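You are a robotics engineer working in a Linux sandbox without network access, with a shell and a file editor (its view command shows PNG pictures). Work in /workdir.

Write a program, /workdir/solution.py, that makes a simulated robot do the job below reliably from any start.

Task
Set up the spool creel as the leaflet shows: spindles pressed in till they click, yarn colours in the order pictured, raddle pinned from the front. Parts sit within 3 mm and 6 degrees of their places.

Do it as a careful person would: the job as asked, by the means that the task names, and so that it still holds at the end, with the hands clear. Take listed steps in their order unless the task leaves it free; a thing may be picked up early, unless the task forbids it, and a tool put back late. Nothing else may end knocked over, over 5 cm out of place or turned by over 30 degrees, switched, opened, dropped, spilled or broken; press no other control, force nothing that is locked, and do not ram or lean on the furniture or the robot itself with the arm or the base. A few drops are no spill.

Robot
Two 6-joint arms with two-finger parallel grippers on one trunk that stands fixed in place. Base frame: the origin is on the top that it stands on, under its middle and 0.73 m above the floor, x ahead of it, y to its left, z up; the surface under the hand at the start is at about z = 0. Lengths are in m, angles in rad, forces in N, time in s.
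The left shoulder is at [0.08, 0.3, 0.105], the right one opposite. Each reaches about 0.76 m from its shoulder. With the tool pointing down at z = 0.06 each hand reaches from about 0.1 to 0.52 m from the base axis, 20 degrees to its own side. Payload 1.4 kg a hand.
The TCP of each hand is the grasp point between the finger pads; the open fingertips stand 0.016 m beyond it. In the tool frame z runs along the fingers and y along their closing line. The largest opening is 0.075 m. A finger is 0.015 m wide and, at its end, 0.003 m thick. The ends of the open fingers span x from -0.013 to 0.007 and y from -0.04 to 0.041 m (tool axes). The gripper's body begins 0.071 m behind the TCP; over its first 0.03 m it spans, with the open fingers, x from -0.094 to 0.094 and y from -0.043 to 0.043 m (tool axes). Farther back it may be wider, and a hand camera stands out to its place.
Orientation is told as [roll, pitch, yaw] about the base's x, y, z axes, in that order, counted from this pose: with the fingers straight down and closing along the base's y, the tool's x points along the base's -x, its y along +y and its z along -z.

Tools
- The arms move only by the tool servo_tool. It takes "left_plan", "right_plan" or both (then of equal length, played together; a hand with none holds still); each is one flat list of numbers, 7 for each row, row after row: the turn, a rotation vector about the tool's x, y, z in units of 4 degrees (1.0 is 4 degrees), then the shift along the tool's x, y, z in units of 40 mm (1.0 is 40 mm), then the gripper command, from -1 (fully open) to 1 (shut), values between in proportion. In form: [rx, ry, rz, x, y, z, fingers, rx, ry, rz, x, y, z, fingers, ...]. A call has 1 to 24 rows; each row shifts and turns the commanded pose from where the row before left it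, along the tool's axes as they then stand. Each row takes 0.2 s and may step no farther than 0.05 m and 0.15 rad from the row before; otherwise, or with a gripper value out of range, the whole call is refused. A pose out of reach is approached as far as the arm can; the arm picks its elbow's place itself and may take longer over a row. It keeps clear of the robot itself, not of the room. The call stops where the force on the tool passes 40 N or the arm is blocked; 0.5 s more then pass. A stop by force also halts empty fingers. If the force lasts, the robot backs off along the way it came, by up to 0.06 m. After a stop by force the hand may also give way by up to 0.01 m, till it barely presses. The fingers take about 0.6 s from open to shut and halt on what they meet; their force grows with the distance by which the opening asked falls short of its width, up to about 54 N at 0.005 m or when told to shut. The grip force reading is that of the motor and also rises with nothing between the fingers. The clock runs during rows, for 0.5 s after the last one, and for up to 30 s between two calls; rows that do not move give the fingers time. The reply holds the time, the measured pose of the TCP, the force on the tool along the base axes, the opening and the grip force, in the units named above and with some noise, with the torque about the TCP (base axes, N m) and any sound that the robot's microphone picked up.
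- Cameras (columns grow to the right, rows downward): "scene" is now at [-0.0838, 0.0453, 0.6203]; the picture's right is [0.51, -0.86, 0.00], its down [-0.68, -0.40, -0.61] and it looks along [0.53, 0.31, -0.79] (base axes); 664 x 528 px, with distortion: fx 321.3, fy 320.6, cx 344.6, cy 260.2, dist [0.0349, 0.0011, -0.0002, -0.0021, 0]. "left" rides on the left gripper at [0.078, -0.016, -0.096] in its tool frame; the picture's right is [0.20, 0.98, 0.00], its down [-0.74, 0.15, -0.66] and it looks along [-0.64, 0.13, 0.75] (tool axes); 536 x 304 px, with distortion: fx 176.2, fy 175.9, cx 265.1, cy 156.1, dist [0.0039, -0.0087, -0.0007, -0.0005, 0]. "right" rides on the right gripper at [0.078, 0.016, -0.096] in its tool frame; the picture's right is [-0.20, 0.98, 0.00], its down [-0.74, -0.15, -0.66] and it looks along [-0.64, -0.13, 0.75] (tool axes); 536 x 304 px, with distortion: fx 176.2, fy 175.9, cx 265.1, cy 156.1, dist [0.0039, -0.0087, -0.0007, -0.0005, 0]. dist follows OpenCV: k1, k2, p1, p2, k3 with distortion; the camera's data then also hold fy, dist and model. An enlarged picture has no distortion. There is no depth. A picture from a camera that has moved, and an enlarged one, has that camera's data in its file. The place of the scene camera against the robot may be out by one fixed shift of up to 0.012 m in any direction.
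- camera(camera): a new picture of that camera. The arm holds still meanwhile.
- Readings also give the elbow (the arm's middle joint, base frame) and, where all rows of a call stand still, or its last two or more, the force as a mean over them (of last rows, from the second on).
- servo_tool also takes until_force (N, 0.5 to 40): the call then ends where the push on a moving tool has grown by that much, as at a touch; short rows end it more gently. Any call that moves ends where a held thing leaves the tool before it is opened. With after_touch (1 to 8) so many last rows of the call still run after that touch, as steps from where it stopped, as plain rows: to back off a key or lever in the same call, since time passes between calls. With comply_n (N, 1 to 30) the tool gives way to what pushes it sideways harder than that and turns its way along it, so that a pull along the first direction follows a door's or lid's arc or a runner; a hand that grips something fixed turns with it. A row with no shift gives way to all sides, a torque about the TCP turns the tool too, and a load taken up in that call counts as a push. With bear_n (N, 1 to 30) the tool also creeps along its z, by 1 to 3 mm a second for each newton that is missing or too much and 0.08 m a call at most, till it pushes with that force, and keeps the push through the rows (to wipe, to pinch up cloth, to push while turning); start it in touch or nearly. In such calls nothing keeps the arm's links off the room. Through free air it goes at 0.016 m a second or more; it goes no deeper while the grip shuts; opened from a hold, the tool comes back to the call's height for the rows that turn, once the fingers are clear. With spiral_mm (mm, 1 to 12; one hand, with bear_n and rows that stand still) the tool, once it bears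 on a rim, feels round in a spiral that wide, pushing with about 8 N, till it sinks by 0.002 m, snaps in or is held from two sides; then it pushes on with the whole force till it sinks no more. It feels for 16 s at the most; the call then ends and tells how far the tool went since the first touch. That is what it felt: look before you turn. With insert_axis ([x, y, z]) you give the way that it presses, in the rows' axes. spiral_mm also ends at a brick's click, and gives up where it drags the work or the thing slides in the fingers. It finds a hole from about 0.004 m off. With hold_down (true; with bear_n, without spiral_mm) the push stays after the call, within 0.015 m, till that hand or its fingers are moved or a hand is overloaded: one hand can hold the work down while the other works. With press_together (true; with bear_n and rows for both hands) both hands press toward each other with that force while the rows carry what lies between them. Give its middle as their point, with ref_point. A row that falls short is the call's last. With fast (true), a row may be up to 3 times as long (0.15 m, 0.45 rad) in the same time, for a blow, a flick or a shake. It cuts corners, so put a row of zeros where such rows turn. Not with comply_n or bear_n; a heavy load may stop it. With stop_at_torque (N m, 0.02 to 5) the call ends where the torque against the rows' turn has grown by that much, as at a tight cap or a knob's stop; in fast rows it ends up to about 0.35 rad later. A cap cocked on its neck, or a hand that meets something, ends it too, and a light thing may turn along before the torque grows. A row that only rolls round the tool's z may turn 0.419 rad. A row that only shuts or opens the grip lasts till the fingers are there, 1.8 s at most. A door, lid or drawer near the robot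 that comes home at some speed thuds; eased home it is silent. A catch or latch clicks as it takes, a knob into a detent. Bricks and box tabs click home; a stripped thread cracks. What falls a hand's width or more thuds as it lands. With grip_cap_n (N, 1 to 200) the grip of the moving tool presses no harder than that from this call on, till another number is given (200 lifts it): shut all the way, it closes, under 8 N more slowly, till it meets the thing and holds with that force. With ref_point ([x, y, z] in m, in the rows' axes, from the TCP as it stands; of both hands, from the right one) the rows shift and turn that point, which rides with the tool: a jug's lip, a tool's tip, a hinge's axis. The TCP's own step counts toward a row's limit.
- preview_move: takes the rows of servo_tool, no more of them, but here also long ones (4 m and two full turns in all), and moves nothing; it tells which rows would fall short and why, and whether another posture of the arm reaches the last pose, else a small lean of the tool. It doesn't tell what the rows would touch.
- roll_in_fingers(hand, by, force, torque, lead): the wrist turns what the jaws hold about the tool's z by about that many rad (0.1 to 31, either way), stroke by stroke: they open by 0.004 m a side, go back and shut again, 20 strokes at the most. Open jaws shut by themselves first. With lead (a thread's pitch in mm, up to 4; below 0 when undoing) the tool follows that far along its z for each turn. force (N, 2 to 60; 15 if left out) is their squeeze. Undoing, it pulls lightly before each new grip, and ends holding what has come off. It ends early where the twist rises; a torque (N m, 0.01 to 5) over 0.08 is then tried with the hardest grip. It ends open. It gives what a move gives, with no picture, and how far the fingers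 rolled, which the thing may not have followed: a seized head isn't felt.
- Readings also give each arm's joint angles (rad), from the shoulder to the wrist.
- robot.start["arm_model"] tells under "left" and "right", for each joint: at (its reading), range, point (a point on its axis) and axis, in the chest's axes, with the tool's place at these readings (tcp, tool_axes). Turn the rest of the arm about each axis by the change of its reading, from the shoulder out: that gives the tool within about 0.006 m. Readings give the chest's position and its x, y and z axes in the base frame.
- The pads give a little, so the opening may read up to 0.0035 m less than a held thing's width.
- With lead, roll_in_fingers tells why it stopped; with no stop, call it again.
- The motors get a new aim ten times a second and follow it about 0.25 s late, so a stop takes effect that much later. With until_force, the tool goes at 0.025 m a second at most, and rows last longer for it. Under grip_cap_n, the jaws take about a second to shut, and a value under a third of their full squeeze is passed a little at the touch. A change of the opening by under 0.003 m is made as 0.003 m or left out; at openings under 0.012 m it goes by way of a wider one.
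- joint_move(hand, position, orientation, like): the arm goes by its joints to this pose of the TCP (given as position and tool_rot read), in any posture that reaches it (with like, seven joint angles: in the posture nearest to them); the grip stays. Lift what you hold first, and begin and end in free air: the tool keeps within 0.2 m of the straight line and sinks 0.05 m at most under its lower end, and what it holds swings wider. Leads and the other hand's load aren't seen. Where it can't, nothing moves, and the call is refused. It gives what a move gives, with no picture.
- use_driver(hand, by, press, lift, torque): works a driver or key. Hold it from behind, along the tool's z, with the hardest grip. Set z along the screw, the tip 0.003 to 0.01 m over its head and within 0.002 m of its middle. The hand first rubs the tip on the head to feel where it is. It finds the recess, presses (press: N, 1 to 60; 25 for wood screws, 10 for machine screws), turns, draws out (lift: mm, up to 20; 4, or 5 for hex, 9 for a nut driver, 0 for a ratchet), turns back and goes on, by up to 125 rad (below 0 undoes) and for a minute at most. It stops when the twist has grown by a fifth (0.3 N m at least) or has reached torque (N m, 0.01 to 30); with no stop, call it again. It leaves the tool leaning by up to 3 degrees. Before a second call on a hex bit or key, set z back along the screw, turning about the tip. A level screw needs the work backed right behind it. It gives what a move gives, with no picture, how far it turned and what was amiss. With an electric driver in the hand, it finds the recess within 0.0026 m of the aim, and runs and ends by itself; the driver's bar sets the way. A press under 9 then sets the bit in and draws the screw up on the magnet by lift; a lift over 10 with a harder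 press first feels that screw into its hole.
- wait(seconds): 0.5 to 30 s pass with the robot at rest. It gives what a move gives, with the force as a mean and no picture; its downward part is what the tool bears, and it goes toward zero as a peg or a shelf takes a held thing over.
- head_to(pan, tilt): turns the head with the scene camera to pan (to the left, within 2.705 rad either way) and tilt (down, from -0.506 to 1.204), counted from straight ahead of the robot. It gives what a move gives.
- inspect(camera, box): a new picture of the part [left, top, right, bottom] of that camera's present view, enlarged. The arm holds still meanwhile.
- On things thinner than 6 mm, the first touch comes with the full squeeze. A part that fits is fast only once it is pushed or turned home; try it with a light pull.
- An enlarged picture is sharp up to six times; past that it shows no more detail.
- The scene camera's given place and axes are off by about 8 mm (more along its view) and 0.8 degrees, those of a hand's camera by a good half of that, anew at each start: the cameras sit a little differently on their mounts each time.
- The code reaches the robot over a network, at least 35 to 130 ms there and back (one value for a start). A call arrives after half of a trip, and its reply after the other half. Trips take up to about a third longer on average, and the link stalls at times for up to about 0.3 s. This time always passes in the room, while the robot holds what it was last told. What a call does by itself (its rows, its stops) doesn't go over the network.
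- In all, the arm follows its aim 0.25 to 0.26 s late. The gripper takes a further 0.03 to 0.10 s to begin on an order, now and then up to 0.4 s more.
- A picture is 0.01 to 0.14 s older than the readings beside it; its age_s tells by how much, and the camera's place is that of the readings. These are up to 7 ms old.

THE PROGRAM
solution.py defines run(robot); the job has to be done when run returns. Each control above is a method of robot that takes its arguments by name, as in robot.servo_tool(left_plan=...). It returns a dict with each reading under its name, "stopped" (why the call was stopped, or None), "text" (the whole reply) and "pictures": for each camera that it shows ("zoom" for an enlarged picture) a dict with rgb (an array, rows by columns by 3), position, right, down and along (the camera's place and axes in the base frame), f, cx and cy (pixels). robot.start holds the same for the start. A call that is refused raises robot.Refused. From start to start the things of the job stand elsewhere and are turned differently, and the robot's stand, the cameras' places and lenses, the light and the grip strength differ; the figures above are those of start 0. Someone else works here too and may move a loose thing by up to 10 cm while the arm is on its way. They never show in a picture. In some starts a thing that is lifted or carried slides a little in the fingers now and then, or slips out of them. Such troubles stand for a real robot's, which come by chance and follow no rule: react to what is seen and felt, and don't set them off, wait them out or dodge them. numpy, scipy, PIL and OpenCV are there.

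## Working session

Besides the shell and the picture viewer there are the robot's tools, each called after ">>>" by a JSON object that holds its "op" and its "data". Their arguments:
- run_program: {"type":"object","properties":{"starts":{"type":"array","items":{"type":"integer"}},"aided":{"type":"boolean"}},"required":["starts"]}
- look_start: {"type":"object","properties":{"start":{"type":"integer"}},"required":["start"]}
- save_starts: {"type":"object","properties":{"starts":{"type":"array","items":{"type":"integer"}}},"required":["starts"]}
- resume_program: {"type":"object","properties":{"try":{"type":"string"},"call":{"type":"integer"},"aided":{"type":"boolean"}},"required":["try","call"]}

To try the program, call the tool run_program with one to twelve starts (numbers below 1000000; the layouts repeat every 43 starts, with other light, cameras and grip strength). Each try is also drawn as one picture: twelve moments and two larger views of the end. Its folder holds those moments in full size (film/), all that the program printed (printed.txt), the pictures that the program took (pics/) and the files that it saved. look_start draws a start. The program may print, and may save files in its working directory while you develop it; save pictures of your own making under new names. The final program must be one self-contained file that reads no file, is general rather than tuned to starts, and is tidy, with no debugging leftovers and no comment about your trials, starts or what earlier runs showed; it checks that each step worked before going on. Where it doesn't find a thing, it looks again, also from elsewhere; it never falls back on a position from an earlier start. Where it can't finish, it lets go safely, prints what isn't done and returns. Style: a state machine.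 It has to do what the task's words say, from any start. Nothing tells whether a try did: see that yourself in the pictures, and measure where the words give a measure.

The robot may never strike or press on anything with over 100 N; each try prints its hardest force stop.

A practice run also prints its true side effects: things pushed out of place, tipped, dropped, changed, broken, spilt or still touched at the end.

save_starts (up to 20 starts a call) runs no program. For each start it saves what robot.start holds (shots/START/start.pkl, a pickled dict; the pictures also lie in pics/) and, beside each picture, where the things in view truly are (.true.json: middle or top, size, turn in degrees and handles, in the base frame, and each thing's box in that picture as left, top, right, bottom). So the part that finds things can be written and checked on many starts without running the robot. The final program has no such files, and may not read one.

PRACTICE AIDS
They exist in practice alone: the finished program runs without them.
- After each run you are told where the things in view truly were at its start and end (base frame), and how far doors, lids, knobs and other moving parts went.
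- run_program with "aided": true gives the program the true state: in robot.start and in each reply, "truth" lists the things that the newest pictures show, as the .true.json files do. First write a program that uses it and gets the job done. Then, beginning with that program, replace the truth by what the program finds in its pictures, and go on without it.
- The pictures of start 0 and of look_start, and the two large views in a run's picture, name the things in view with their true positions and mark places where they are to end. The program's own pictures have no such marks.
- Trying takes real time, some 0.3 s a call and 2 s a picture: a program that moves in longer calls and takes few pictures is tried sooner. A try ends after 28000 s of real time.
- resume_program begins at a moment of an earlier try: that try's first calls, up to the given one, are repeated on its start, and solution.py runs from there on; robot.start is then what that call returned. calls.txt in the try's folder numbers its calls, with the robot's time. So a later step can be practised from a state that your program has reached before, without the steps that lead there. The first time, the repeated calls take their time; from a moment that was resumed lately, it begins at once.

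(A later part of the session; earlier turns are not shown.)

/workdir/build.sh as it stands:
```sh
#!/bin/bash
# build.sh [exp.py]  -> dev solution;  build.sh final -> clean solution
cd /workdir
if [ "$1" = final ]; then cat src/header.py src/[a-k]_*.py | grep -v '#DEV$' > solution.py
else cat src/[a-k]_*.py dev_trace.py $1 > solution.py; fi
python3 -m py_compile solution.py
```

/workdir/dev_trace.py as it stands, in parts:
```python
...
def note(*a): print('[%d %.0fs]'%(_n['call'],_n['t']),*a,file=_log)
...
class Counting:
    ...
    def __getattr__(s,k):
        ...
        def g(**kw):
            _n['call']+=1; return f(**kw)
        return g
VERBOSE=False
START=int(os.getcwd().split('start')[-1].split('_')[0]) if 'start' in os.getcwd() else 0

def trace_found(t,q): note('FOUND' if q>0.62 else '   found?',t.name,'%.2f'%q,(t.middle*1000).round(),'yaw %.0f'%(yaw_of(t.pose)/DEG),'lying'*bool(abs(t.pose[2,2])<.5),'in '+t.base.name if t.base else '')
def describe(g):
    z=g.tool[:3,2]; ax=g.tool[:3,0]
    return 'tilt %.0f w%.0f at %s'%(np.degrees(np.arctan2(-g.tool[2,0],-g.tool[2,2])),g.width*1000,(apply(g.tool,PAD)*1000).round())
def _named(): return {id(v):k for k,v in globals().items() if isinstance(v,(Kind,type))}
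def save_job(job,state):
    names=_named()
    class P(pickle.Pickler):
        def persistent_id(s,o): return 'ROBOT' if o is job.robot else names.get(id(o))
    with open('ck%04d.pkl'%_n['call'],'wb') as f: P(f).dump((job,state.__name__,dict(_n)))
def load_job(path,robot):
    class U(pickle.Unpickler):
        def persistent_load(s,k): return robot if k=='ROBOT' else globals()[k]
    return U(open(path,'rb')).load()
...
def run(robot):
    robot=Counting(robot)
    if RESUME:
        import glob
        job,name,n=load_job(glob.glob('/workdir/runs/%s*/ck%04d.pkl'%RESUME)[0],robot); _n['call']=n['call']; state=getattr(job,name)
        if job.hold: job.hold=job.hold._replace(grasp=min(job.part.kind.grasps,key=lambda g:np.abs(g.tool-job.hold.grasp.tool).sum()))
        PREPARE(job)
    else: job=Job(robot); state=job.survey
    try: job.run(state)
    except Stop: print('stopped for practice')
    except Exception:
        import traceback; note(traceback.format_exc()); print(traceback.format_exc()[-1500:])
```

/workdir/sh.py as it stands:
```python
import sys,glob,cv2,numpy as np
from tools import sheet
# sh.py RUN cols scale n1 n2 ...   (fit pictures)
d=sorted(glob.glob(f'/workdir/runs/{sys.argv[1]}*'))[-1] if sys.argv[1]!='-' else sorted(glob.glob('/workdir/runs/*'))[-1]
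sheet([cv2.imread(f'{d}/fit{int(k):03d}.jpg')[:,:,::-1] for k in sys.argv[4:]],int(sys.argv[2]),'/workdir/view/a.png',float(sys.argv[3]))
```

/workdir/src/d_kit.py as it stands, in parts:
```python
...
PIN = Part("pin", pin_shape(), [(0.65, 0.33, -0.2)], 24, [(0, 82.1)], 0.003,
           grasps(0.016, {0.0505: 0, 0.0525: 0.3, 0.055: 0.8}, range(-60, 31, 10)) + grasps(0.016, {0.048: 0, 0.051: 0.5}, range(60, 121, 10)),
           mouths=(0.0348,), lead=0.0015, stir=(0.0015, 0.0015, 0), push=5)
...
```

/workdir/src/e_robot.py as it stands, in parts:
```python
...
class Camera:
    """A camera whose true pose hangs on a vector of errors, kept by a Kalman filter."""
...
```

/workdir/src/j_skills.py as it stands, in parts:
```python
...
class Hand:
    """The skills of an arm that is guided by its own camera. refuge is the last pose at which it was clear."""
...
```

```bash
cd /workdir; rg(){ awk -v a=$2 -v b=$3 '{n=substr($1,2)+0; if(n>=a&&n<=b)print}' runs/$1/out.txt | grep -v sweep | cut -c1-${4:-210}; }; cat > rg.sh <<'E'
#!/bin/bash
# rg.sh RUNDIR from to [width] [regex]
awk -v a=$2 -v b=$3 '{n=substr($1,2)+0; if(n>=a&&n<=b)print}' /workdir/runs/$1/out.txt | grep -v sweep | grep -E "${5:-.}" | cut -c1-${4:-200}
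E
chmod +x rg.sh; ./rg.sh 042_start9 698 745 220
```

```text
[698 798s]    pic 167 r f152 r8 raddle 0.91/230 base 0.95/61 | [-0.2 -0.1  0.1 -0.   0.1  0.1] [ 0.1  0.1  1.6  0.1 -0.2  0. ]
[698 798s] FINAL raddle [0.1  0.2  1.83 0.17 0.2  1.32] [ 0.11 -0.15  0.01]
[698 798s] STATE choose cpu 92 wall 1366 mem 330
[698 798s] STATE plan cpu 92 wall 1366 mem 330
[698 798s] CHOOSE left pin right tilt -50 w16 at [ 0.  0. 55.] cost 4.7 
[698 798s] STATE reach cpu 92 wall 1366 mem 330
[703 808s]    pic 168 r f152 r8 pin 0.77/124 base 0.80/155 leaflet 0.57/260 holder 0.79/260 block 0.84/166 rack 0.72/136 rack 0.70/136 rests 0.80/66 | [-1.6 -0.1 -1.3  0.   0.1  0.1] [0.1 0.8 0.  0.  0.  1.6]
[703 808s] STATE grasp cpu 93 wall 1373 mem 330
[706 810s]    pic 169 r f152 r8 pin 0.84/122 base 0.85/143 leaflet 0.59/260 holder 0.82/260 block 0.67/146 rack 0.79/98 rack 0.78/73 rests 0.60/21 | [-0.9 -0.   0.1  0.1 -0.  -0.3] [-0.7  0.2  0.   0.   0.   0.1]
[708 812s]    r 2 rows {'comply_n': 30} err [0.43 2.09 1.04] [  0   2   2 -14  -8  12] F [-1.8  5.8  0. ] w 33.5 g 0.1  
[710 812s]    pic 170 r f152 r8 pin 0.94/104 base 0.89/120 leaflet 0.57/260 holder 0.84/260 block 0.88/130 rack 0.67/87 rack 0.94/60 | [0.3 0.2 0.  0.  0.  0.2] [-0.6  0.1  0.   0.   0.   0.1]
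[710 812s] pre-close [ 0.47 -0.39 -0.56  3.25  2.73  0.06] [19.98 27.65 28.  ]
[711 814s]    r 3 rows {'grip_cap_n': 200} err [-0.55  1.24  1.06] [  3   2   1 -10  -6   7] F [-0.3  1.4  2.4] w 14.3 g 57.0  
[714 817s]    pic 171 r f152 r8 pin 0.93/72 base 0.86/146 leaflet 0.59/260 holder 0.83/260 block 0.87/97 rack 0.75/95 rack 0.81/79 | [ 0.4 -0.3 -0.5  0.   0.1  0.2] [-0.1  0.4 -0.1 -0.  -0.7 -0. ]
[714 817s] grip off [ -0.5    0.41  -0.53  -0.16 -11.37  -0.21] w 14.3
[714 817s] STATE carry cpu 94 wall 1382 mem 330
[718 829s] STATE insert cpu 94 wall 1392 mem 330
[720 829s]    pic 172 r f152 r8 post 0.92/66 pin 0.88/79 base 0.81/228 | [-0.2  0.1 -0.  -0.2 -0.1  0.1] [ 0.   0.   0.2 -0.1  0.1 -0. ] [ 0.   0.   0.   0.  -0.2  0. ]
[720 829s]    at [ 3.22  1.41 49.58] [-0.33 -0.55 -0.75] F [-0.9  2.7  3.2]
[722 832s]    r 2 rows {'comply_n': 30} err [-0.14 -2.57 -1.51] [  1   4  -3 -10   4  -3] F [-0.5 -1.6 -4.2] w 14.3 g 57.1  
[723 833s]    r 2 rows {'comply_n': 30} err [-0.01 -2.31 -0.86] [  5   2   1 -11  -2   4] F [-1.   0.6 -3.7] w 14.3 g 56.5  
[724 834s]    r 2 rows {'comply_n': 30} err [ 0.15 -1.67  0.19] [ 5  5  2 -8 -3  6] F [-2.5  2.9  2.1] w 14.3 g 56.9  
[726 834s]    pic 173 r f152 r8 post 0.93/65 pin 0.87/81 base 0.83/227 | [-0.1  0.2 -0.1 -0.1 -0.   0. ] [ 0.  -0.   0.1 -0.1  0.   0. ] [ 0.  -0.   0.   0.  -0.1  0. ]
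[726 834s]    at [ 0.55  0.41 37.14] [0.26 0.03 0.48] F [-2.5  2.9  2.1]
[727 840s]    r 24 rows {'comply_n': 30} err [-1.14 -1.69 -1.15] [ -7   3  -1 -11   8  -8] F [-2.5 -1.  -0.2] w 14.3 g 57.3  
[729 840s]    pic 174 r f152 r8 post 0.94/70 pin 0.86/81 base 0.84/229 | [ 0.   0.7  0.5  0.1 -0.  -0. ] [ 0.  -0.1  0.1  0.1  0.   0.1] [ 0.  -0.   0.   0.  -0.1  0. ]
[729 840s]    at [ 0.29  1.66 30.12] [ 0.53 -0.03  0.47] F [-2.5 -1.  -0.2]
[729 840s] RES pin 0 above -4.7 IN
[731 843s] push [ 5.   -0.11  0.  ] [ 1.57 -1.26  1.02] [-2.7 -3.3 -2.8]
[732 845s] push [ 8.99 -0.37 -0.14] [ 4.03 -3.25  2.59] [-1.3  4.5  0.7]
[733 846s] push [14.76 -0.19 -0.09] [ 6.69 -4.35  4.29] [-7.6  0.7 -4.5]
[737 848s]    pic 175 r f152 r13 post 0.91/73 pin 0.92/80 base 0.80/198 | [-1.6 -0.8 -1.1 -0.2  0.1  0.4] [-0.   0.1  0.   0.   0.1 -0.1] [-0.2 -0.1 -0.2  0.   0.9  0. ]
[737 848s]    at [ 1.67  0.44 -1.86] [ 0.7  -0.14  1.18] F [ 0.1  0.1 -0.6]
[737 848s] STATE release cpu 95 wall 1442 mem 330
[741 852s]    pic 176 r f152 r8 pin 0.75/124 post 0.90/182 base 0.81/208 | [ 0.5  0.4  0.8  0.1  0.1 -0.3] [-3.4  0.7 -0.4  0.  -0.5 -0.7] [-0.  -0.1  0.   0.1 -0.2 -0.3]
[741 852s] FINAL pin [-0.43  0.28  3.11] [ 0.   -0.5  -0.71]
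[741 852s] SETBACK release the pin is not home
[741 852s] STATE recover cpu 95 wall 1448 mem 330
[741 852s] STATE choose cpu 95 wall 1448 mem 330
[741 852s] STATE plan cpu 95 wall 1448 mem 330
[741 852s] CHOOSE right pin right tilt -60 w16 at [ 0.  0. 55.] cost 5.7 
[741 852s] STATE reach cpu 96 wall 1449 mem 330
[744 854s]    pic 177 r f152 r8 pin 0.76/124 base 0.78/191 leaflet 0.68/71 holder 0.95/127 rack 0.93/66 rests 0.45/3 | [-0.4  0.2  0.6 -0.  -0.   0.1] [-1.  -0.3  0.   0.   0.  -0.7]
[744 854s] STATE grasp cpu 96 wall 1451 mem 330
```

```bash
cd /workdir; ./rg.sh 042_start22 845 905 200 " at |push|FINAL|SETBACK|STATE (grasp|carry)|stopped|grip off|pre-close|CHOOSE|RES"; head -c 700 shots/0/pics/000_scene.true.json
```

```text
[846 927s] grip off [ -0.49   0.54  -0.86  -4.51 -17.17  -7.9 ] w 14.3
[846 927s] STATE carry cpu 96 wall 1695 mem 341
[852 939s]    at [-0.03 -2.07 48.4 ] [-0.1  -0.44  0.2 ] F [3.1 0.9 1.8]
[858 943s]    at [-2.5  -1.44 38.84] [ 0.49  0.18 -0.15] F [-1.7 -0.7  0.3]
[862 945s]    at [ 0.31 -0.41 37.16] [ 0.28 -0.11 -0.61] F [-1.3 -2.1 -3.2]
[865 951s]    at [ 0.53  0.59 29.84] [ 0.39 -0.31 -1.03] F [-3.4 -1.4 -3.7]
[865 951s] RES pin 0 above -5.0 IN
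[867 955s] push [ 5.   -0.01 -0.  ] [1.03 1.23 2.12] [-1.6  4.2  0.5]
[868 956s] push [10.43  0.11  0.02] [ 4.47 -1.39  4.24] [-4.3 -0.9 -2.4]
[874 960s]    at [ 1.46  2.76 -1.21] [ 0.53  0.17 -1.04] F [-2.5 -4.1  0.7]
[878 964s] FINAL pin [-0.25  0.08  5.04] [ 0.   -0.36 -0.72]
[878 964s] SETBACK release the pin is not home
[878 964s] CHOOSE right pin left tilt -50 w16 at [ 0.  0. 55.] cost 4.4 
[881 966s] STATE grasp cpu 98 wall 1776 mem 341
[892 973s] pre-close [ 0.7   0.5   0.72 -3.19 -4.9   8.39] [-47.78 135.15  80.91]
[896 978s] grip off [-0.18 -0.32  0.02  0.18 14.05  0.09] w 14.1
[896 978s] STATE carry cpu 99 wall 1807 mem 341
[898 984s] SETBACK carry the arm was stopped on its way
[900 987s] SETBACK recover the arm was stopped on its way
[900 987s] CHOOSE left pin left tilt 70 w16 at [ 0.  0. 51.] cost 7.7 
[904 997s] STATE grasp cpu 100 wall 1844 mem 341
{"time_s": 0.0, "things": [{"name": "blue warp spool", "centre": [0.327, 0.695, 0.034], "size": [0.044, 0.044, 0.068], "yaw": -92.0, "tilt": 0, "foot_top_z": [0.0, 0.068], "box": [201, 181, 225, 210]}, {"name": "orange warp spool", "centre": [0.136, 0.556, 0.034], "size": [0.044, 0.044, 0.068], "yaw": -98.0, "tilt": 0, "foot_top_z": [0.0, 0.068], "box": [182, 248, 212, 280]}, {"name": "cream warp spool", "centre": [0.49, 0.687, 0.034], "size": [0.044, 0.044, 0.068], "yaw": -93.0, "tilt": 0, "foot_top_z": [0.0, 0.068], "box": [245, 153, 251, 170]}, {"name": "green warp spool", "centre": [0.102, 0.663, 0.034], "size": [0.044, 0.044, 0.068], "yaw": 119.0, "tilt": 0, "foot_top_z": [0.0, 0.068], 
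```

```bash
cd /workdir; ./rg.sh 042_start13 840 940 200 " at |push|FINAL|SETBACK|STATE (grasp|carry)|stopped|grip off|pre-close|CHOOSE|RES"; ./rg.sh 042_start9 775 792 200 "pic|SETBACK|push| at "
```

```text
[842 969s] grip off [ 0.19  0.39  0.29 -0.97  7.14 -1.16] w 14.3
[842 969s] STATE carry cpu 100 wall 1723 mem 318
[848 984s]    at [ 1.56 -2.   49.05] [-0.03 -0.45 -0.42] F [ 0.2 -1.3  2.8]
[853 987s]    at [-0.39  0.22 38.94] [ 0.01 -0.28 -0.34] F [-1.3  5.7 -0.9]
[856 993s]    at [ 0.15  0.63 30.37] [ 0.24 -1.23 -0.35] F [-1.5 -1.  -1. ]
[856 993s] RES pin 0 above -4.4 IN
[858 996s] push [ 5.   -0.05  0.  ] [-4.45  0.64 -0.65] [-9.7 -0.4  6.9]
[862 999s]    at [0.4  2.87 8.78] [ 0.93 -0.59 -0.72] F [0.2 0.4 2.9]
[862 999s] SETBACK insert the pin doesn't go home
[866 1003s] STATE carry cpu 102 wall 1799 mem 318
[870 1007s]    at [ 1.16 -0.41 49.81] [-0.21 -0.45 -0.08] F [-0.3  5.6  0.5]
[876 1011s]    at [-0.53  0.16 39.1 ] [-0.11  0.21 -0.34] F [-1.   3.  -1.5]
[879 1017s]    at [-0.16  0.61 30.22] [-0.05  0.04 -0.54] F [-0.6 -3.7 -2.1]
[879 1017s] RES pin 0 above -4.6 IN
[881 1021s] push [ 5.   -0.05  0.  ] [ 2.51 -2.16 -0.05] [-3.   4.5  1.1]
[882 1022s] push [9.   0.27 0.09] [ 4.78 -3.46  0.66] [-5.2  1.  -1.1]
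[888 1026s]    at [0.86 1.57 1.55] [-0.19  0.74 -1.01] F [ 0.2 -4.4 -0.4]
[892 1030s] FINAL pin [-0.43  0.17  3.14] [-0.   -0.47 -0.2 ]
[892 1030s] SETBACK release the pin is not home
[892 1030s] CHOOSE right pin right tilt -50 w16 at [ 0.  0. 55.] cost 4.5 
[895 1034s] STATE grasp cpu 104 wall 1867 mem 318
[902 1038s] pre-close [-1.01  0.39 -0.19 -9.6   4.23 -6.06] [-47.12 135.64  81.61]
[906 1043s] grip off [-1.13  0.22 -0.98 -0.99  4.63 -1.2 ] w 13.799999999999999
[906 1043s] STATE carry cpu 105 wall 1888 mem 318
[910 1052s]    at [ 1.82  4.26 50.43] [-0.18 -0.04 -1.48] F [ 1.5 -2.4  1.1]
[916 1057s]    at [-2.53  0.02 38.15] [0.15 0.51 0.07] F [-1.9 -1.  -3.9]
[922 1061s]    at [ 0.82  0.01 37.47] [ 0.7  -1.51 -2.33] F [ 2.1 -0.2  3.5]
[925 1067s]    at [-2.38  1.64 31.14] [ 1.78 -0.59 -2.38] F [-5.  -0.5 -1.2]
[925 1067s] RES pin 0 above -3.7 IN
[927 1071s] push [ 5.   -0.05  0.  ] [-3.57 -1.51 -6.9 ] [-0.8 -2.7 -4.1]
[928 1072s] push [11.76 -0.42 -0.46] [ 19.2  -10.1   15.53] [ 0.1  0.  -2.3]
[929 1074s] push [19.92 -0.49 -0.46] [ 33.3  -19.35  32.04] [-0.1 -1.4 -0.4]
[934 1077s] SETBACK insert the base is not where it was
[776 888s]    pic 185 r f152 r8 post 0.80/83 pin 0.72/90 base 0.59/176 | [ 0.1 -0.5 -0.3 -0.2 -0.1 -0. ] [ 0.  -0.1  0.1  1.1  0.   0. ] [ 0.1  0.   0.2 -0.  -0.9 -0. ]
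[776 888s]    at [ 0.72  0.75 29.04] [ 0.03 -1.54  1.01] F [-0.9 -2.7  0.1]
[778 892s] push [ 5.   -0.11 -0.  ] [-7.88  4.25 -1.04] [-4.4 -5.2  7.5]
[782 894s]    pic 186 r f152 r8 post 0.77/85 pin 0.81/79 base 0.81/147 | [-0.2 -0.9 -0.9  0.1  0.1  0. ] [ 0.   0.1  0.  -0.2 -0.  -0.2] [ 0.1  0.   0.1  0.  -1.1  0. ]
[782 894s]    at [-1.52  3.53  9.62] [-1.91 -0.38 -0.49] F [-0.6  0.1 -4.5]
[782 894s] SETBACK insert the pin doesn't go home
[786 898s]    pic 187 r f152 r8 pin 0.79/84 base 0.42/197 leaflet 0.63/163 holder 0.93/260 block 0.90/207 rack 0.84/190 rack 0.82/34 | [ 0.6 -0.7 -0.4 -0.4 -0.3  0.1] [ 0.  -0.   0.   0.1 -1.   0.2]
[789 901s]    pic 188 r f152 r8 post 0.82/57 pin 0.81/85 base 0.38/184 | [ 0.2 -0.2 -0.  -0.1 -0.1  0.1] [ 0.  -0.1  0.   0.6  0.   0.2] [ 0.   0.1  0.   0.  -0.2  0. ]
[789 901s] SETBACK insert the base is not where it was
```

```bash
cd /workdir; python3 - <<'E'
s=open('dev_trace.py').read()
s=s.replace("""            _n['call']+=1; return f(**kw)
""","""            _n['call']+=1; r=f(**kw); trace_truth(r); return r
""")
s=s.replace("VERBOSE=False\n","""VERBOSE=False
_truth={}
def trace_truth(r):
    T=r.get('truth'); T=T.get('things',T) if isinstance(T,dict) else T
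    for t in T or ():
        key=(t['name'],tuple(t['centre']),t.get('yaw'),t.get('tilt'))
        if key not in _truth and _n['call']>1: note('   true',t['name'].replace(' warp',''),(np.array(t['centre'])*1000).round(1),t.get('yaw'),t.get('tilt'))
        _truth[key]=1
_mosaic=Camera.mosaic
def mosaic(s,n):
    v=_mosaic(s,n); cv2.imwrite('mos%04d.png'%_n['call'],v.rgb[:,:,::-1])
    pickle.dump((s.name,v.f,v.centre,v.eye),open('mos%04d.pkl'%_n['call'],'wb'))
    if JOB: save_job(JOB[0],JOB[0].survey,'mj')
    return v
Camera.mosaic=mosaic; JOB=[]
""")
s=s.replace("def save_job(job,state):","def save_job(job,state,tag='ck'):").replace("open('ck%04d.pkl'%_n['call'],'wb')","open(tag+'%04d.pkl'%_n['call'],'wb')")
s=s.replace("    try: job.run(state)","    JOB.append(job)\n    try: job.run(state)")
open('dev_trace.py','w').write(s)
E
ls -la runs/042_start9/ck*.pkl | head -3
cat > exp12.py <<'E'
_seats=seats_as_pictured
def seats_as_pictured(b,c): return _seats(b,c)[2:]
if START%2: PIN.grasps=[g for g in PIN.grasps if 'tilt -' not in describe(g)]
_cs=Hand.check_seated
def check_seated(s,seat,part):
    _cs(s,seat,part); return True
Hand.check_seated=check_seated
STOP=lambda job,state: job.setbacks>2
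E
./build.sh exp12.py; rm -rf runs/042_start{7,9,13,22}/pics
```

```text
-rw-r--r-- 1 agent agent 4438396 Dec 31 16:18 runs/042_start9/ck0032.pkl
-rw-r--r-- 1 agent agent 4438012 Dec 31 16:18 runs/042_start9/ck0052.pkl
-rw-r--r-- 1 agent agent 4438013 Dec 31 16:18 runs/042_start9/ck0055.pkl
```

```bash
cd /workdir; python3 sh.py 042_start22 2 0.55 $(./rg.sh 042_start22 876 925 60 "pic " | awk '{print $4}' | sed -n '1p;3p;6p;7p;8p;9p')
```

```text
(no output)
```

View /workdir/view/a.png

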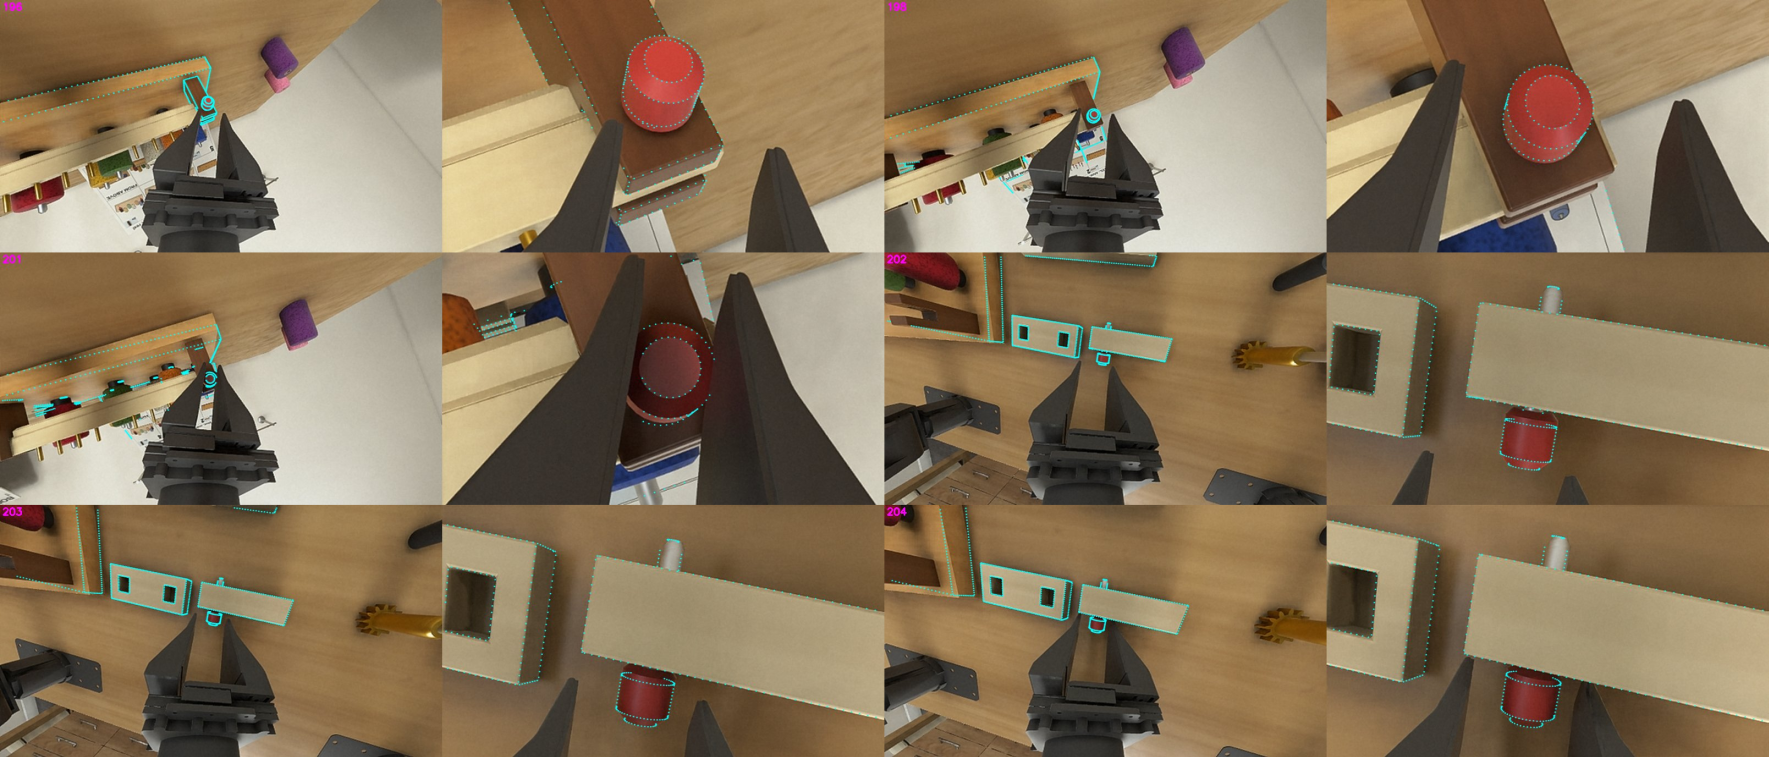

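>>> {"op": "run_program", "data": {"starts": [43,52,56,57,60,65,66,67,73,74], "aided": true}}

```text
start 43: the program ran to its end; ended at 436 s after 319 calls; force stops 0; side effects: none; picture: runs/043_start43/film.png
truly, at the start (base frame, m): blue warp spool middle [0.327, 0.695, 0.034], turned -92.0 degrees; orange warp spool middle [0.136, 0.556, 0.034], turned -98.0 degrees; cream warp spool middle [0.49, 0.687, 0.034], turned -93.0 degrees; green warp spool middle [0.102, 0.663, 0.034], turned 119.0 degrees; yellow warp spool middle [0.268, 0.574, 0.034], turned -91.0 degrees; red warp spool middle [0.506, 0.609, 0.034], turned 124.0 degrees; forked post middle [0.45, -0.089, 0.043], turned 79.0 degrees; forked post middle [0.247, -0.087, 0.043], turned 136.0 degrees; raddle middle [0.458, 0.36, 0.027], turned -90.0 degrees; locking pin middle [0.246, 0.007, 0.028], turned -90.0 degrees; locking pin middle [0.246, -0.047, 0.028], turned -90.0 degrees; spool spindle middle [0.363, 0.13, 0.057], turned -90.0 degrees; spool spindle middle [0.363, 0.06, 0.057], turned -90.0 degrees; spool spindle middle [0.363, -0.01, 0.057], turned -90.0 degrees; spool spindle middle [0.433, 0.13, 0.057], turned -90.0 degrees; spool spindle middle [0.433, 0.06, 0.057], turned -90.0 degrees
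truly, at the end (base frame, m): blue warp spool middle [0.327, 0.695, 0.034], turned -92.0 degrees; orange warp spool middle [0.136, 0.556, 0.034], turned -98.0 degrees; cream warp spool middle [0.49, 0.687, 0.034], turned -93.0 degrees; yellow warp spool middle [0.268, 0.574, 0.034], turned -91.0 degrees; red warp spool middle [0.506, 0.609, 0.034], turned 124.0 degrees; forked post middle [0.247, 0.227, 0.051], turned 89.0 degrees; forked post middle [0.253, 0.497, 0.051], turned -91.0 degrees; raddle middle [0.25, 0.362, 0.085], turned -91.0 degrees; locking pin middle [0.239, 0.498, 0.081], turned -96.0 degrees; locking pin middle [0.24, 0.228, 0.081], turned -80.0 degrees; spool spindle middle [0.363, 0.13, 0.057], turned -90.0 degrees; spool spindle middle [0.363, 0.06, 0.057], turned -90.0 degrees; spool spindle middle [0.363, -0.01, 0.057], turned -90.0 degrees; spool spindle middle [0.433, 0.13, 0.057], turned -90.0 degrees; spool spindle middle [0.433, 0.06, 0.057], turned -90.0 degrees; spool spindle middle [0.433, -0.01, 0.057], turned -90.0 degrees
The creel is set up.

start 52: the program ran to its end; ended at 390 s after 301 calls; force stops 0; side effects: sc pin0 is still touched; picture: runs/043_start52/film.png
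truly, at the start (base frame, m): blue warp spool middle [0.322, 0.078, 0.034], turned -79.0 degrees; orange warp spool middle [0.103, -0.07, 0.034], turned -110.0 degrees; cream warp spool middle [0.48, 0.005, 0.034], turned -64.0 degrees; green warp spool middle [0.159, 0.05, 0.034], turned -88.0 degrees; yellow warp spool middle [0.329, -0.022, 0.034], turned -85.0 degrees; red warp spool middle [0.396, -0.01, 0.034], turned -91.0 degrees; forked post middle [0.152, -0.169, 0.043], turned -20.0 degrees; forked post middle [0.148, -0.426, 0.043], turned 131.0 degrees; raddle middle [0.431, -0.24, 0.025], turned -94.0 degrees; locking pin middle [0.246, -0.593, 0.028], turned -90.0 degrees; locking pin middle [0.246, -0.647, 0.028], turned -90.0 degrees; spool spindle middle [0.363, -0.47, 0.057], turned -90.0 degrees; spool spindle middle [0.363, -0.54, 0.057], turned -90.0 degrees; spool spindle middle [0.363, -0.61, 0.057], turned -90.0 degrees; spool spindle middle [0.433, -0.47, 0.057], turned -90.0 degrees; spool spindle middle [0.433, -0.54, 0.057], turned -90.0 degrees
truly, at the end (base frame, m): blue warp spool middle [0.322, 0.078, 0.034], turned -79.0 degrees; orange warp spool middle [0.103, -0.07, 0.034], turned -110.0 degrees; cream warp spool middle [0.48, 0.005, 0.034], turned -64.0 degrees; green warp spool middle [0.159, 0.05, 0.034], turned -88.0 degrees; yellow warp spool middle [0.329, -0.022, 0.034], turned -85.0 degrees; red warp spool middle [0.396, -0.01, 0.034], turned -91.0 degrees; forked post middle [0.256, -0.105, 0.051], turned 88.0 degrees; forked post middle [0.248, -0.374, 0.051], turned 88.0 degrees; raddle middle [0.252, -0.239, 0.085], turned 88.0 degrees; locking pin middle [0.191, -0.372, 0.077], turned -93.0 degrees; locking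 pin middle [0.248, -0.104, 0.081], turned -92.0 degrees; spool spindle middle [0.363, -0.47, 0.057], turned -90.0 degrees; spool spindle middle [0.363, -0.54, 0.057], turned -90.0 degrees; spool spindle middle [0.363, -0.61, 0.057], turned -90.0 degrees; spool spindle middle [0.433, -0.47, 0.057], turned -90.0 degrees; spool spindle middle [0.433, -0.54, 0.057], turned -90.0 degrees
Setback in 'insert': the base is not where it was
Setback in 'insert': the base is not where it was
Setback in 'insert': the base is not where it was
stopped for practice

start 56: the program ran to its end; ended at 423 s after 308 calls; force stops 0; side effects: none; picture: runs/043_start56/film.png
truly, at the start (base frame, m): blue warp spool middle [0.33, 0.278, 0.034], turned -102.0 degrees; orange warp spool middle [0.115, 0.159, 0.034], turned -90.0 degrees; cream warp spool middle [0.503, 0.288, 0.034], turned -123.0 degrees; green warp spool middle [0.204, 0.386, 0.034], turned 161.0 degrees; yellow warp spool middle [0.186, 0.192, 0.034], turned -99.0 degrees; red warp spool middle [0.361, 0.18, 0.034], turned -102.0 degrees; forked post middle [0.131, -0.208, 0.043], turned 168.0 degrees; forked post middle [0.118, -0.056, 0.043], turned -23.0 degrees; raddle middle [0.497, -0.027, 0.025], turned -87.0 degrees; locking pin middle [0.246, -0.393, 0.028], turned -90.0 degrees; locking pin middle [0.246, -0.447, 0.028], turned -90.0 degrees; spool spindle middle [0.363, -0.27, 0.057], turned -90.0 degrees; spool spindle middle [0.363, -0.34, 0.057], turned -90.0 degrees; spool spindle middle [0.363, -0.41, 0.057], turned -90.0 degrees; spool spindle middle [0.433, -0.27, 0.057], turned -90.0 degrees; spool spindle middle [0.433, -0.34, 0.057], turned -90.0 degrees
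truly, at the end (base frame, m): blue warp spool middle [0.33, 0.278, 0.034], turned -102.0 degrees; orange warp spool middle [0.115, 0.159, 0.034], turned -90.0 degrees; cream warp spool middle [0.503, 0.288, 0.034], turned -123.0 degrees; green warp spool middle [0.204, 0.386, 0.034], turned 161.0 degrees; yellow warp spool middle [0.186, 0.192, 0.034], turned -99.0 degrees; red warp spool middle [0.361, 0.18, 0.034], turned -102.0 degrees; forked post middle [0.246, -0.175, 0.051], turned -91.0 degrees; forked post middle [0.247, 0.096, 0.051], turned 89.0 degrees; raddle middle [0.247, -0.039, 0.085], turned -90.0 degrees; locking pin middle [0.246, -0.393, 0.028], turned -90.0 degrees; locking pin middle [0.234, 0.096, 0.081], turned -94.0 degrees; spool spindle middle [0.363, -0.27, 0.057], turned -90.0 degrees; spool spindle middle [0.363, -0.34, 0.057], turned -90.0 degrees; spool spindle middle [0.363, -0.41, 0.057], turned -90.0 degrees; spool spindle middle [0.433, -0.27, 0.057], turned -90.0 degrees; spool spindle middle [0.433, -0.34, 0.057], turned -90.0 degrees
Setback in 'grasp': the pin is not where it was
Setback in 'grasp': the hand can't reach that far
Setback in 'recover': the hand can't reach that far
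stopped for practice

start 57: the program ran to its end; ended at 202 s after 154 calls; force stops 1, the hardest at 42 N; side effects: sc post0 is still touched; picture: runs/043_start57/film.png
truly, at the start (base frame, m): blue warp spool middle [0.307, 0.676, 0.034], turned -103.0 degrees; orange warp spool middle [0.162, 0.534, 0.034], turned -99.0 degrees; cream warp spool middle [0.518, 0.632, 0.034], turned -68.0 degrees; green warp spool middle [0.253, 0.777, 0.034], turned -56.0 degrees; yellow warp spool middle [0.283, 0.574, 0.034], turned -92.0 degrees; red warp spool middle [0.395, 0.589, 0.034], turned -101.0 degrees; forked post middle [0.313, 0.025, 0.043], turned -122.0 degrees; forked post middle [0.309, 0.113, 0.043], turned -55.0 degrees; raddle middle [0.458, 0.36, 0.027], turned -90.0 degrees; locking pin middle [0.246, 0.007, 0.028], turned -90.0 degrees; locking pin middle [0.246, -0.047, 0.028], turned -90.0 degrees; spool spindle middle [0.363, 0.13, 0.057], turned -90.0 degrees; spool spindle middle [0.363, 0.06, 0.057], turned -90.0 degrees; spool spindle middle [0.363, -0.01, 0.057], turned -90.0 degrees; spool spindle middle [0.433, 0.13, 0.057], turned -90.0 degrees; spool spindle middle [0.433, 0.06, 0.057], turned -90.0 degrees
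truly, at the end (base frame, m): blue warp spool middle [0.307, 0.676, 0.034], turned -103.0 degrees; orange warp spool middle [0.162, 0.534, 0.034], turned -99.0 degrees; cream warp spool middle [0.518, 0.632, 0.034], turned -68.0 degrees; green warp spool middle [0.253, 0.777, 0.034], turned -56.0 degrees; yellow warp spool middle [0.283, 0.574, 0.034], turned -92.0 degrees; red warp spool middle [0.395, 0.589, 0.034], turned -101.0 degrees; forked post middle [0.243, 0.22, 0.084], turned -94.0 degrees; forked post middle [0.246, 0.495, 0.051], turned -90.0 degrees; raddle middle [0.458, 0.36, 0.027], turned -90.0 degrees; locking pin middle [0.246, 0.007, 0.028], turned -90.0 degrees; locking pin middle [0.246, -0.047, 0.028], turned -90.0 degrees; spool spindle middle [0.363, 0.13, 0.057], turned -90.0 degrees; spool spindle middle [0.363, 0.06, 0.057], turned -90.0 degrees; spool spindle middle [0.363, -0.01, 0.057], turned -90.0 degrees; spool spindle middle [0.433, 0.13, 0.057], turned -90.0 degrees; spool spindle middle [0.433, 0.06, 0.057], turned -90.0 degrees
Setback in 'insert': the hand met something
Setback in 'insert': the hand met something
Setback in 'carry': the arm was stopped on its way
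stopped for practice

start 60: the program ran to its end; ended at 200 s after 117 calls; force stops 0; side effects: none; picture: runs/043_start60/film.png
truly, at the start (base frame, m): blue warp spool middle [0.337, 0.482, 0.034], turned -101.0 degrees; cream warp spool middle [0.477, 0.497, 0.034], turned -107.0 degrees; green warp spool middle [0.224, 0.601, 0.034], turned -66.0 degrees; yellow warp spool middle [0.322, 0.384, 0.034], turned -88.0 degrees; red warp spool middle [0.426, 0.417, 0.034], turned 108.0 degrees; forked post middle [0.201, -0.08, 0.043], turned -31.0 degrees; forked post middle [0.029, -0.087, 0.043], turned 21.0 degrees; raddle middle [0.432, 0.123, 0.025], turned -88.0 degrees; locking pin middle [0.246, -0.193, 0.028], turned -90.0 degrees; locking pin middle [0.246, -0.247, 0.028], turned -90.0 degrees; spool spindle middle [0.363, -0.07, 0.057], turned -90.0 degrees; spool spindle middle [0.363, -0.14, 0.057], turned -90.0 degrees; spool spindle middle [0.363, -0.21, 0.057], turned -90.0 degrees; spool spindle middle [0.433, -0.07, 0.057], turned -90.0 degrees; spool spindle middle [0.433, -0.14, 0.057], turned -90.0 degrees; spool spindle middle [0.433, -0.21, 0.057], turned -90.0 degrees
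truly, at the end (base frame, m): blue warp spool middle [0.337, 0.482, 0.034], turned -101.0 degrees; orange warp spool middle [0.176, 0.367, 0.034], turned -119.0 degrees; cream warp spool middle [0.477, 0.497, 0.034], turned -107.0 degrees; green warp spool middle [0.224, 0.601, 0.034], turned -66.0 degrees; yellow warp spool middle [0.322, 0.384, 0.034], turned -88.0 degrees; red warp spool middle [0.426, 0.417, 0.034], turned 108.0 degrees; forked post middle [0.246, 0.295, 0.051], turned -90.0 degrees; forked post middle [0.029, -0.087, 0.043], turned 21.0 degrees; raddle middle [0.432, 0.123, 0.025], turned -88.0 degrees; locking pin middle [0.246, -0.193, 0.028], turned -90.0 degrees; locking pin middle [0.246, -0.247, 0.028], turned -90.0 degrees; spool spindle middle [0.363, -0.07, 0.057], turned -90.0 degrees; spool spindle middle [0.363, -0.14, 0.057], turned -90.0 degrees; spool spindle middle [0.363, -0.21, 0.057], turned -90.0 degrees; spool spindle middle [0.433, -0.07, 0.057], turned -90.0 degrees; spool spindle middle [0.433, -0.14, 0.057], turned -90.0 degrees
Setback in 'plan': no grasp gets a part to the right post
Setback in 'plan': no grasp gets a part to the right post
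Setback in 'plan': no grasp gets a part to the right post
stopped for practice

start 65: the program ran to its end; ended at 547 s after 409 calls; force stops 0; side effects: none; picture: runs/043_start65/film.png
truly, at the start (base frame, m): blue warp spool middle [0.312, 0.674, 0.034], turned -97.0 degrees; orange warp spool middle [0.104, 0.508, 0.034], turned -55.0 degrees; cream warp spool middle [0.409, 0.722, 0.034], turned -64.0 degrees; green warp spool middle [0.136, 0.684, 0.034], turned -76.0 degrees; yellow warp spool middle [0.315, 0.588, 0.034], turned -76.0 degrees; red warp spool middle [0.409, 0.572, 0.034], turned -95.0 degrees; forked post middle [0.362, -0.103, 0.043], turned 1.0 degrees; forked post middle [0.314, 0.015, 0.043], turned -51.0 degrees; raddle middle [0.458, 0.36, 0.027], turned -90.0 degrees; locking pin middle [0.246, 0.007, 0.028], turned -90.0 degrees; locking pin middle [0.246, -0.047, 0.028], turned -90.0 degrees; spool spindle middle [0.363, 0.13, 0.057], turned -90.0 degrees; spool spindle middle [0.363, 0.06, 0.057], turned -90.0 degrees; spool spindle middle [0.363, -0.01, 0.057], turned -90.0 degrees; spool spindle middle [0.433, 0.13, 0.057], turned -90.0 degrees; spool spindle middle [0.433, 0.06, 0.057], turned -90.0 degrees
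truly, at the end (base frame, m): blue warp spool middle [0.312, 0.674, 0.034], turned -97.0 degrees; orange warp spool middle [0.104, 0.508, 0.034], turned -55.0 degrees; cream warp spool middle [0.409, 0.722, 0.034], turned -64.0 degrees; green warp spool middle [0.136, 0.684, 0.034], turned -76.0 degrees; yellow warp spool middle [0.315, 0.588, 0.034], turned -76.0 degrees; red warp spool middle [0.409, 0.572, 0.034], turned -95.0 degrees; forked post middle [0.247, 0.225, 0.051], turned 90.0 degrees; forked post middle [0.246, 0.495, 0.051], turned 91.0 degrees; raddle middle [0.247, 0.36, 0.085], turned 90.0 degrees; locking pin middle [0.239, 0.225, 0.081], turned -89.0 degrees; locking pin middle [0.246, -0.047, 0.028], turned -90.0 degrees; spool spindle middle [0.363, 0.13, 0.057], turned -90.0 degrees; spool spindle middle [0.363, 0.06, 0.057], turned -90.0 degrees; spool spindle middle [0.433, 0.13, 0.057], turned -90.0 degrees; spool spindle middle [0.433, 0.06, 0.057], turned -90.0 degrees; spool spindle middle [0.433, -0.01, 0.057], turned -90.0 degrees
Setback in 'plan': no grasp gets a part to the left pin
Setback in 'insert': the pin doesn't go home
Setback in 'plan': no grasp gets a part to the left pin
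stopped for practice

start 66: the program ran to its end; ended at 447 s after 321 calls; force stops 0; side effects: none; picture: runs/043_start66/film.png
truly, at the start (base frame, m): blue warp spool middle [0.302, 0.681, 0.034], turned 52.0 degrees; orange warp spool middle [0.17, 0.494, 0.034], turned -93.0 degrees; cream warp spool middle [0.485, 0.665, 0.034], turned -83.0 degrees; green warp spool middle [0.118, 0.638, 0.034], turned -63.0 degrees; yellow warp spool middle [0.316, 0.598, 0.034], turned -113.0 degrees; red warp spool middle [0.391, 0.583, 0.034], turned -106.0 degrees; forked post middle [0.483, -0.04, 0.043], turned -160.0 degrees; forked post middle [0.203, 0.086, 0.043], turned -11.0 degrees; raddle middle [0.458, 0.36, 0.027], turned -90.0 degrees; locking pin middle [0.246, 0.007, 0.028], turned -90.0 degrees; locking pin middle [0.246, -0.047, 0.028], turned -90.0 degrees; spool spindle middle [0.363, 0.13, 0.057], turned -90.0 degrees; spool spindle middle [0.363, 0.06, 0.057], turned -90.0 degrees; spool spindle middle [0.363, -0.01, 0.057], turned -90.0 degrees; spool spindle middle [0.433, 0.13, 0.057], turned -90.0 degrees; spool spindle middle [0.433, 0.06, 0.057], turned -90.0 degrees
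truly, at the end (base frame, m): blue warp spool middle [0.302, 0.681, 0.034], turned 52.0 degrees; orange warp spool middle [0.17, 0.494, 0.034], turned -93.0 degrees; cream warp spool middle [0.485, 0.665, 0.034], turned -83.0 degrees; green warp spool middle [0.118, 0.638, 0.034], turned -63.0 degrees; yellow warp spool middle [0.316, 0.598, 0.034], turned -113.0 degrees; red warp spool middle [0.391, 0.583, 0.034], turned -106.0 degrees; forked post middle [0.247, 0.494, 0.051], turned 92.0 degrees; forked post middle [0.252, 0.224, 0.051], turned 91.0 degrees; raddle middle [0.249, 0.359, 0.085], turned -89.0 degrees; locking pin middle [0.243, 0.224, 0.081], turned -78.0 degrees; spool spindle middle [0.363, 0.13, 0.057], turned -90.0 degrees; spool spindle middle [0.363, 0.06, 0.057], turned -90.0 degrees; spool spindle middle [0.363, -0.01, 0.057], turned -90.0 degrees; spool spindle middle [0.433, 0.13, 0.057], turned -90.0 degrees; spool spindle middle [0.433, 0.06, 0.057], turned -90.0 degrees; spool spindle middle [0.433, -0.01, 0.057], turned -90.0 degrees
Setback in 'carry': the arm was stopped on its way
Setback in 'plan': no grasp gets a part to the left pin
Setback in 'plan': no grasp gets a part to the left pin
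stopped for practice

start 67: the program ran to its end; ended at 346 s after 271 calls; force stops 0; side effects: none; picture: runs/043_start67/film.png
truly, at the start (base frame, m): blue warp spool middle [0.335, 0.677, 0.034], turned -139.0 degrees; orange warp spool middle [0.152, 0.488, 0.034], turned -54.0 degrees; cream warp spool middle [0.474, 0.699, 0.034], turned -102.0 degrees; green warp spool middle [0.124, 0.725, 0.034], turned 177.0 degrees; yellow warp spool middle [0.243, 0.587, 0.034], turned -94.0 degrees; red warp spool middle [0.329, 0.6, 0.034], turned -128.0 degrees; forked post middle [0.114, 0.093, 0.043], turned 42.0 degrees; forked post middle [0.553, 0.123, 0.043], turned -176.0 degrees; raddle middle [0.458, 0.36, 0.027], turned -90.0 degrees; locking pin middle [0.246, 0.007, 0.028], turned -90.0 degrees; locking pin middle [0.246, -0.047, 0.028], turned -90.0 degrees; spool spindle middle [0.363, 0.13, 0.057], turned -90.0 degrees; spool spindle middle [0.363, 0.06, 0.057], turned -90.0 degrees; spool spindle middle [0.363, -0.01, 0.057], turned -90.0 degrees; spool spindle middle [0.433, 0.13, 0.057], turned -90.0 degrees; spool spindle middle [0.433, 0.06, 0.057], turned -90.0 degrees
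truly, at the end (base frame, m): blue warp spool middle [0.335, 0.677, 0.034], turned -139.0 degrees; orange warp spool middle [0.152, 0.488, 0.034], turned -54.0 degrees; cream warp spool middle [0.474, 0.699, 0.034], turned -102.0 degrees; green warp spool middle [0.124, 0.725, 0.034], turned 177.0 degrees; yellow warp spool middle [0.243, 0.587, 0.034], turned -94.0 degrees; red warp spool middle [0.329, 0.6, 0.034], turned -128.0 degrees; forked post middle [0.246, 0.495, 0.051], turned -89.0 degrees; forked post middle [0.249, 0.224, 0.051], turned 90.0 degrees; raddle middle [0.248, 0.36, 0.085], turned -89.0 degrees; locking pin middle [0.241, 0.224, 0.081], turned -79.0 degrees; spool spindle middle [0.363, 0.13, 0.057], turned -90.0 degrees; spool spindle middle [0.363, 0.06, 0.057], turned -90.0 degrees; spool spindle middle [0.363, -0.01, 0.057], turned -90.0 degrees; spool spindle middle [0.433, 0.13, 0.057], turned -90.0 degrees; spool spindle middle [0.433, 0.06, 0.057], turned -90.0 degrees; spool spindle middle [0.433, -0.01, 0.057], turned -90.0 degrees
Setback in 'plan': no grasp gets a part to the left pin
Setback in 'plan': no grasp gets a part to the left pin
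Setback in 'plan': no grasp gets a part to the left pin
stopped for practice

start 73: the program ran to its end; ended at 426 s after 321 calls; force stops 0; side effects: none; picture: runs/043_start73/film.png
truly, at the start (base frame, m): blue warp spool middle [0.315, 0.672, 0.034], turned -96.0 degrees; orange warp spool middle [0.116, 0.494, 0.034], turned -80.0 degrees; cream warp spool middle [0.512, 0.613, 0.034], turned -60.0 degrees; green warp spool middle [0.104, 0.748, 0.034], turned -103.0 degrees; yellow warp spool middle [0.235, 0.595, 0.034], turned -105.0 degrees; red warp spool middle [0.421, 0.621, 0.034], turned -101.0 degrees; forked post middle [0.284, -0.102, 0.043], turned -129.0 degrees; forked post middle [0.358, -0.081, 0.043], turned 104.0 degrees; raddle middle [0.458, 0.36, 0.027], turned -90.0 degrees; locking pin middle [0.246, 0.007, 0.028], turned -90.0 degrees; locking pin middle [0.246, -0.047, 0.028], turned -90.0 degrees; spool spindle middle [0.363, 0.13, 0.057], turned -90.0 degrees; spool spindle middle [0.363, 0.06, 0.057], turned -90.0 degrees; spool spindle middle [0.363, -0.01, 0.057], turned -90.0 degrees; spool spindle middle [0.433, 0.13, 0.057], turned -90.0 degrees; spool spindle middle [0.433, 0.06, 0.057], turned -90.0 degrees
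truly, at the end (base frame, m): blue warp spool middle [0.315, 0.672, 0.034], turned -96.0 degrees; orange warp spool middle [0.116, 0.494, 0.034], turned -80.0 degrees; cream warp spool middle [0.512, 0.613, 0.034], turned -60.0 degrees; yellow warp spool middle [0.235, 0.595, 0.034], turned -105.0 degrees; red warp spool middle [0.421, 0.621, 0.034], turned -101.0 degrees; forked post middle [0.251, 0.223, 0.051], turned -88.0 degrees; forked post middle [0.24, 0.492, 0.051], turned -87.0 degrees; raddle middle [0.245, 0.357, 0.085], turned -88.0 degrees; locking pin middle [0.243, 0.223, 0.081], turned -79.0 degrees; locking pin middle [0.226, 0.491, 0.081], turned 104.0 degrees; spool spindle middle [0.363, 0.13, 0.057], turned -90.0 degrees; spool spindle middle [0.363, 0.06, 0.057], turned -90.0 degrees; spool spindle middle [0.363, -0.01, 0.057], turned -90.0 degrees; spool spindle middle [0.433, 0.13, 0.057], turned -90.0 degrees; spool spindle middle [0.433, 0.06, 0.057], turned -90.0 degrees; spool spindle middle [0.433, -0.01, 0.057], turned -90.0 degrees
Setback in 'insert': the pin doesn't go home
The creel is set up.

start 74: the program ran to its end; ended at 420 s after 303 calls; force stops 0; side effects: none; picture: runs/043_start74/film.png
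truly, at the start (base frame, m): blue warp spool middle [0.333, 0.587, 0.034], turned -171.0 degrees; orange warp spool middle [0.252, 0.481, 0.034], turned -68.0 degrees; cream warp spool middle [0.475, 0.568, 0.034], turned 4.0 degrees; green warp spool middle [0.121, 0.568, 0.034], turned -89.0 degrees; yellow warp spool middle [0.345, 0.506, 0.034], turned -68.0 degrees; red warp spool middle [0.426, 0.486, 0.034], turned -91.0 degrees; forked post middle [0.035, 0.122, 0.043], turned 150.0 degrees; forked post middle [0.534, -0.035, 0.043], turned -119.0 degrees; raddle middle [0.458, 0.26, 0.027], turned -90.0 degrees; locking pin middle [0.246, -0.093, 0.028], turned -90.0 degrees; locking pin middle [0.246, -0.147, 0.028], turned -90.0 degrees; spool spindle middle [0.363, 0.03, 0.057], turned -90.0 degrees; spool spindle middle [0.363, -0.04, 0.057], turned -90.0 degrees; spool spindle middle [0.363, -0.11, 0.057], turned -90.0 degrees; spool spindle middle [0.433, 0.03, 0.057], turned -90.0 degrees; spool spindle middle [0.433, -0.04, 0.057], turned -90.0 degrees
truly, at the end (base frame, m): blue warp spool middle [0.333, 0.587, 0.034], turned -171.0 degrees; orange warp spool middle [0.252, 0.481, 0.034], turned -68.0 degrees; cream warp spool middle [0.475, 0.568, 0.034], turned 4.0 degrees; green warp spool middle [0.121, 0.568, 0.034], turned -89.0 degrees; yellow warp spool middle [0.345, 0.506, 0.034], turned -68.0 degrees; red warp spool middle [0.426, 0.486, 0.034], turned -91.0 degrees; forked post middle [0.256, 0.399, 0.051], turned 89.0 degrees; forked post middle [0.247, 0.129, 0.051], turned -91.0 degrees; raddle middle [0.251, 0.263, 0.085], turned -92.0 degrees; locking pin middle [0.246, 0.399, 0.081], turned -90.0 degrees; locking pin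 middle [0.238, 0.129, 0.081], turned -88.0 degrees; spool spindle middle [0.363, 0.03, 0.057], turned -90.0 degrees; spool spindle middle [0.363, -0.04, 0.057], turned -90.0 degrees; spool spindle middle [0.363, -0.11, 0.057], turned -90.0 degrees; spool spindle middle [0.433, 0.03, 0.057], turned -90.0 degrees; spool spindle middle [0.433, -0.04, 0.057], turned -90.0 degrees
The creel is set up.
```

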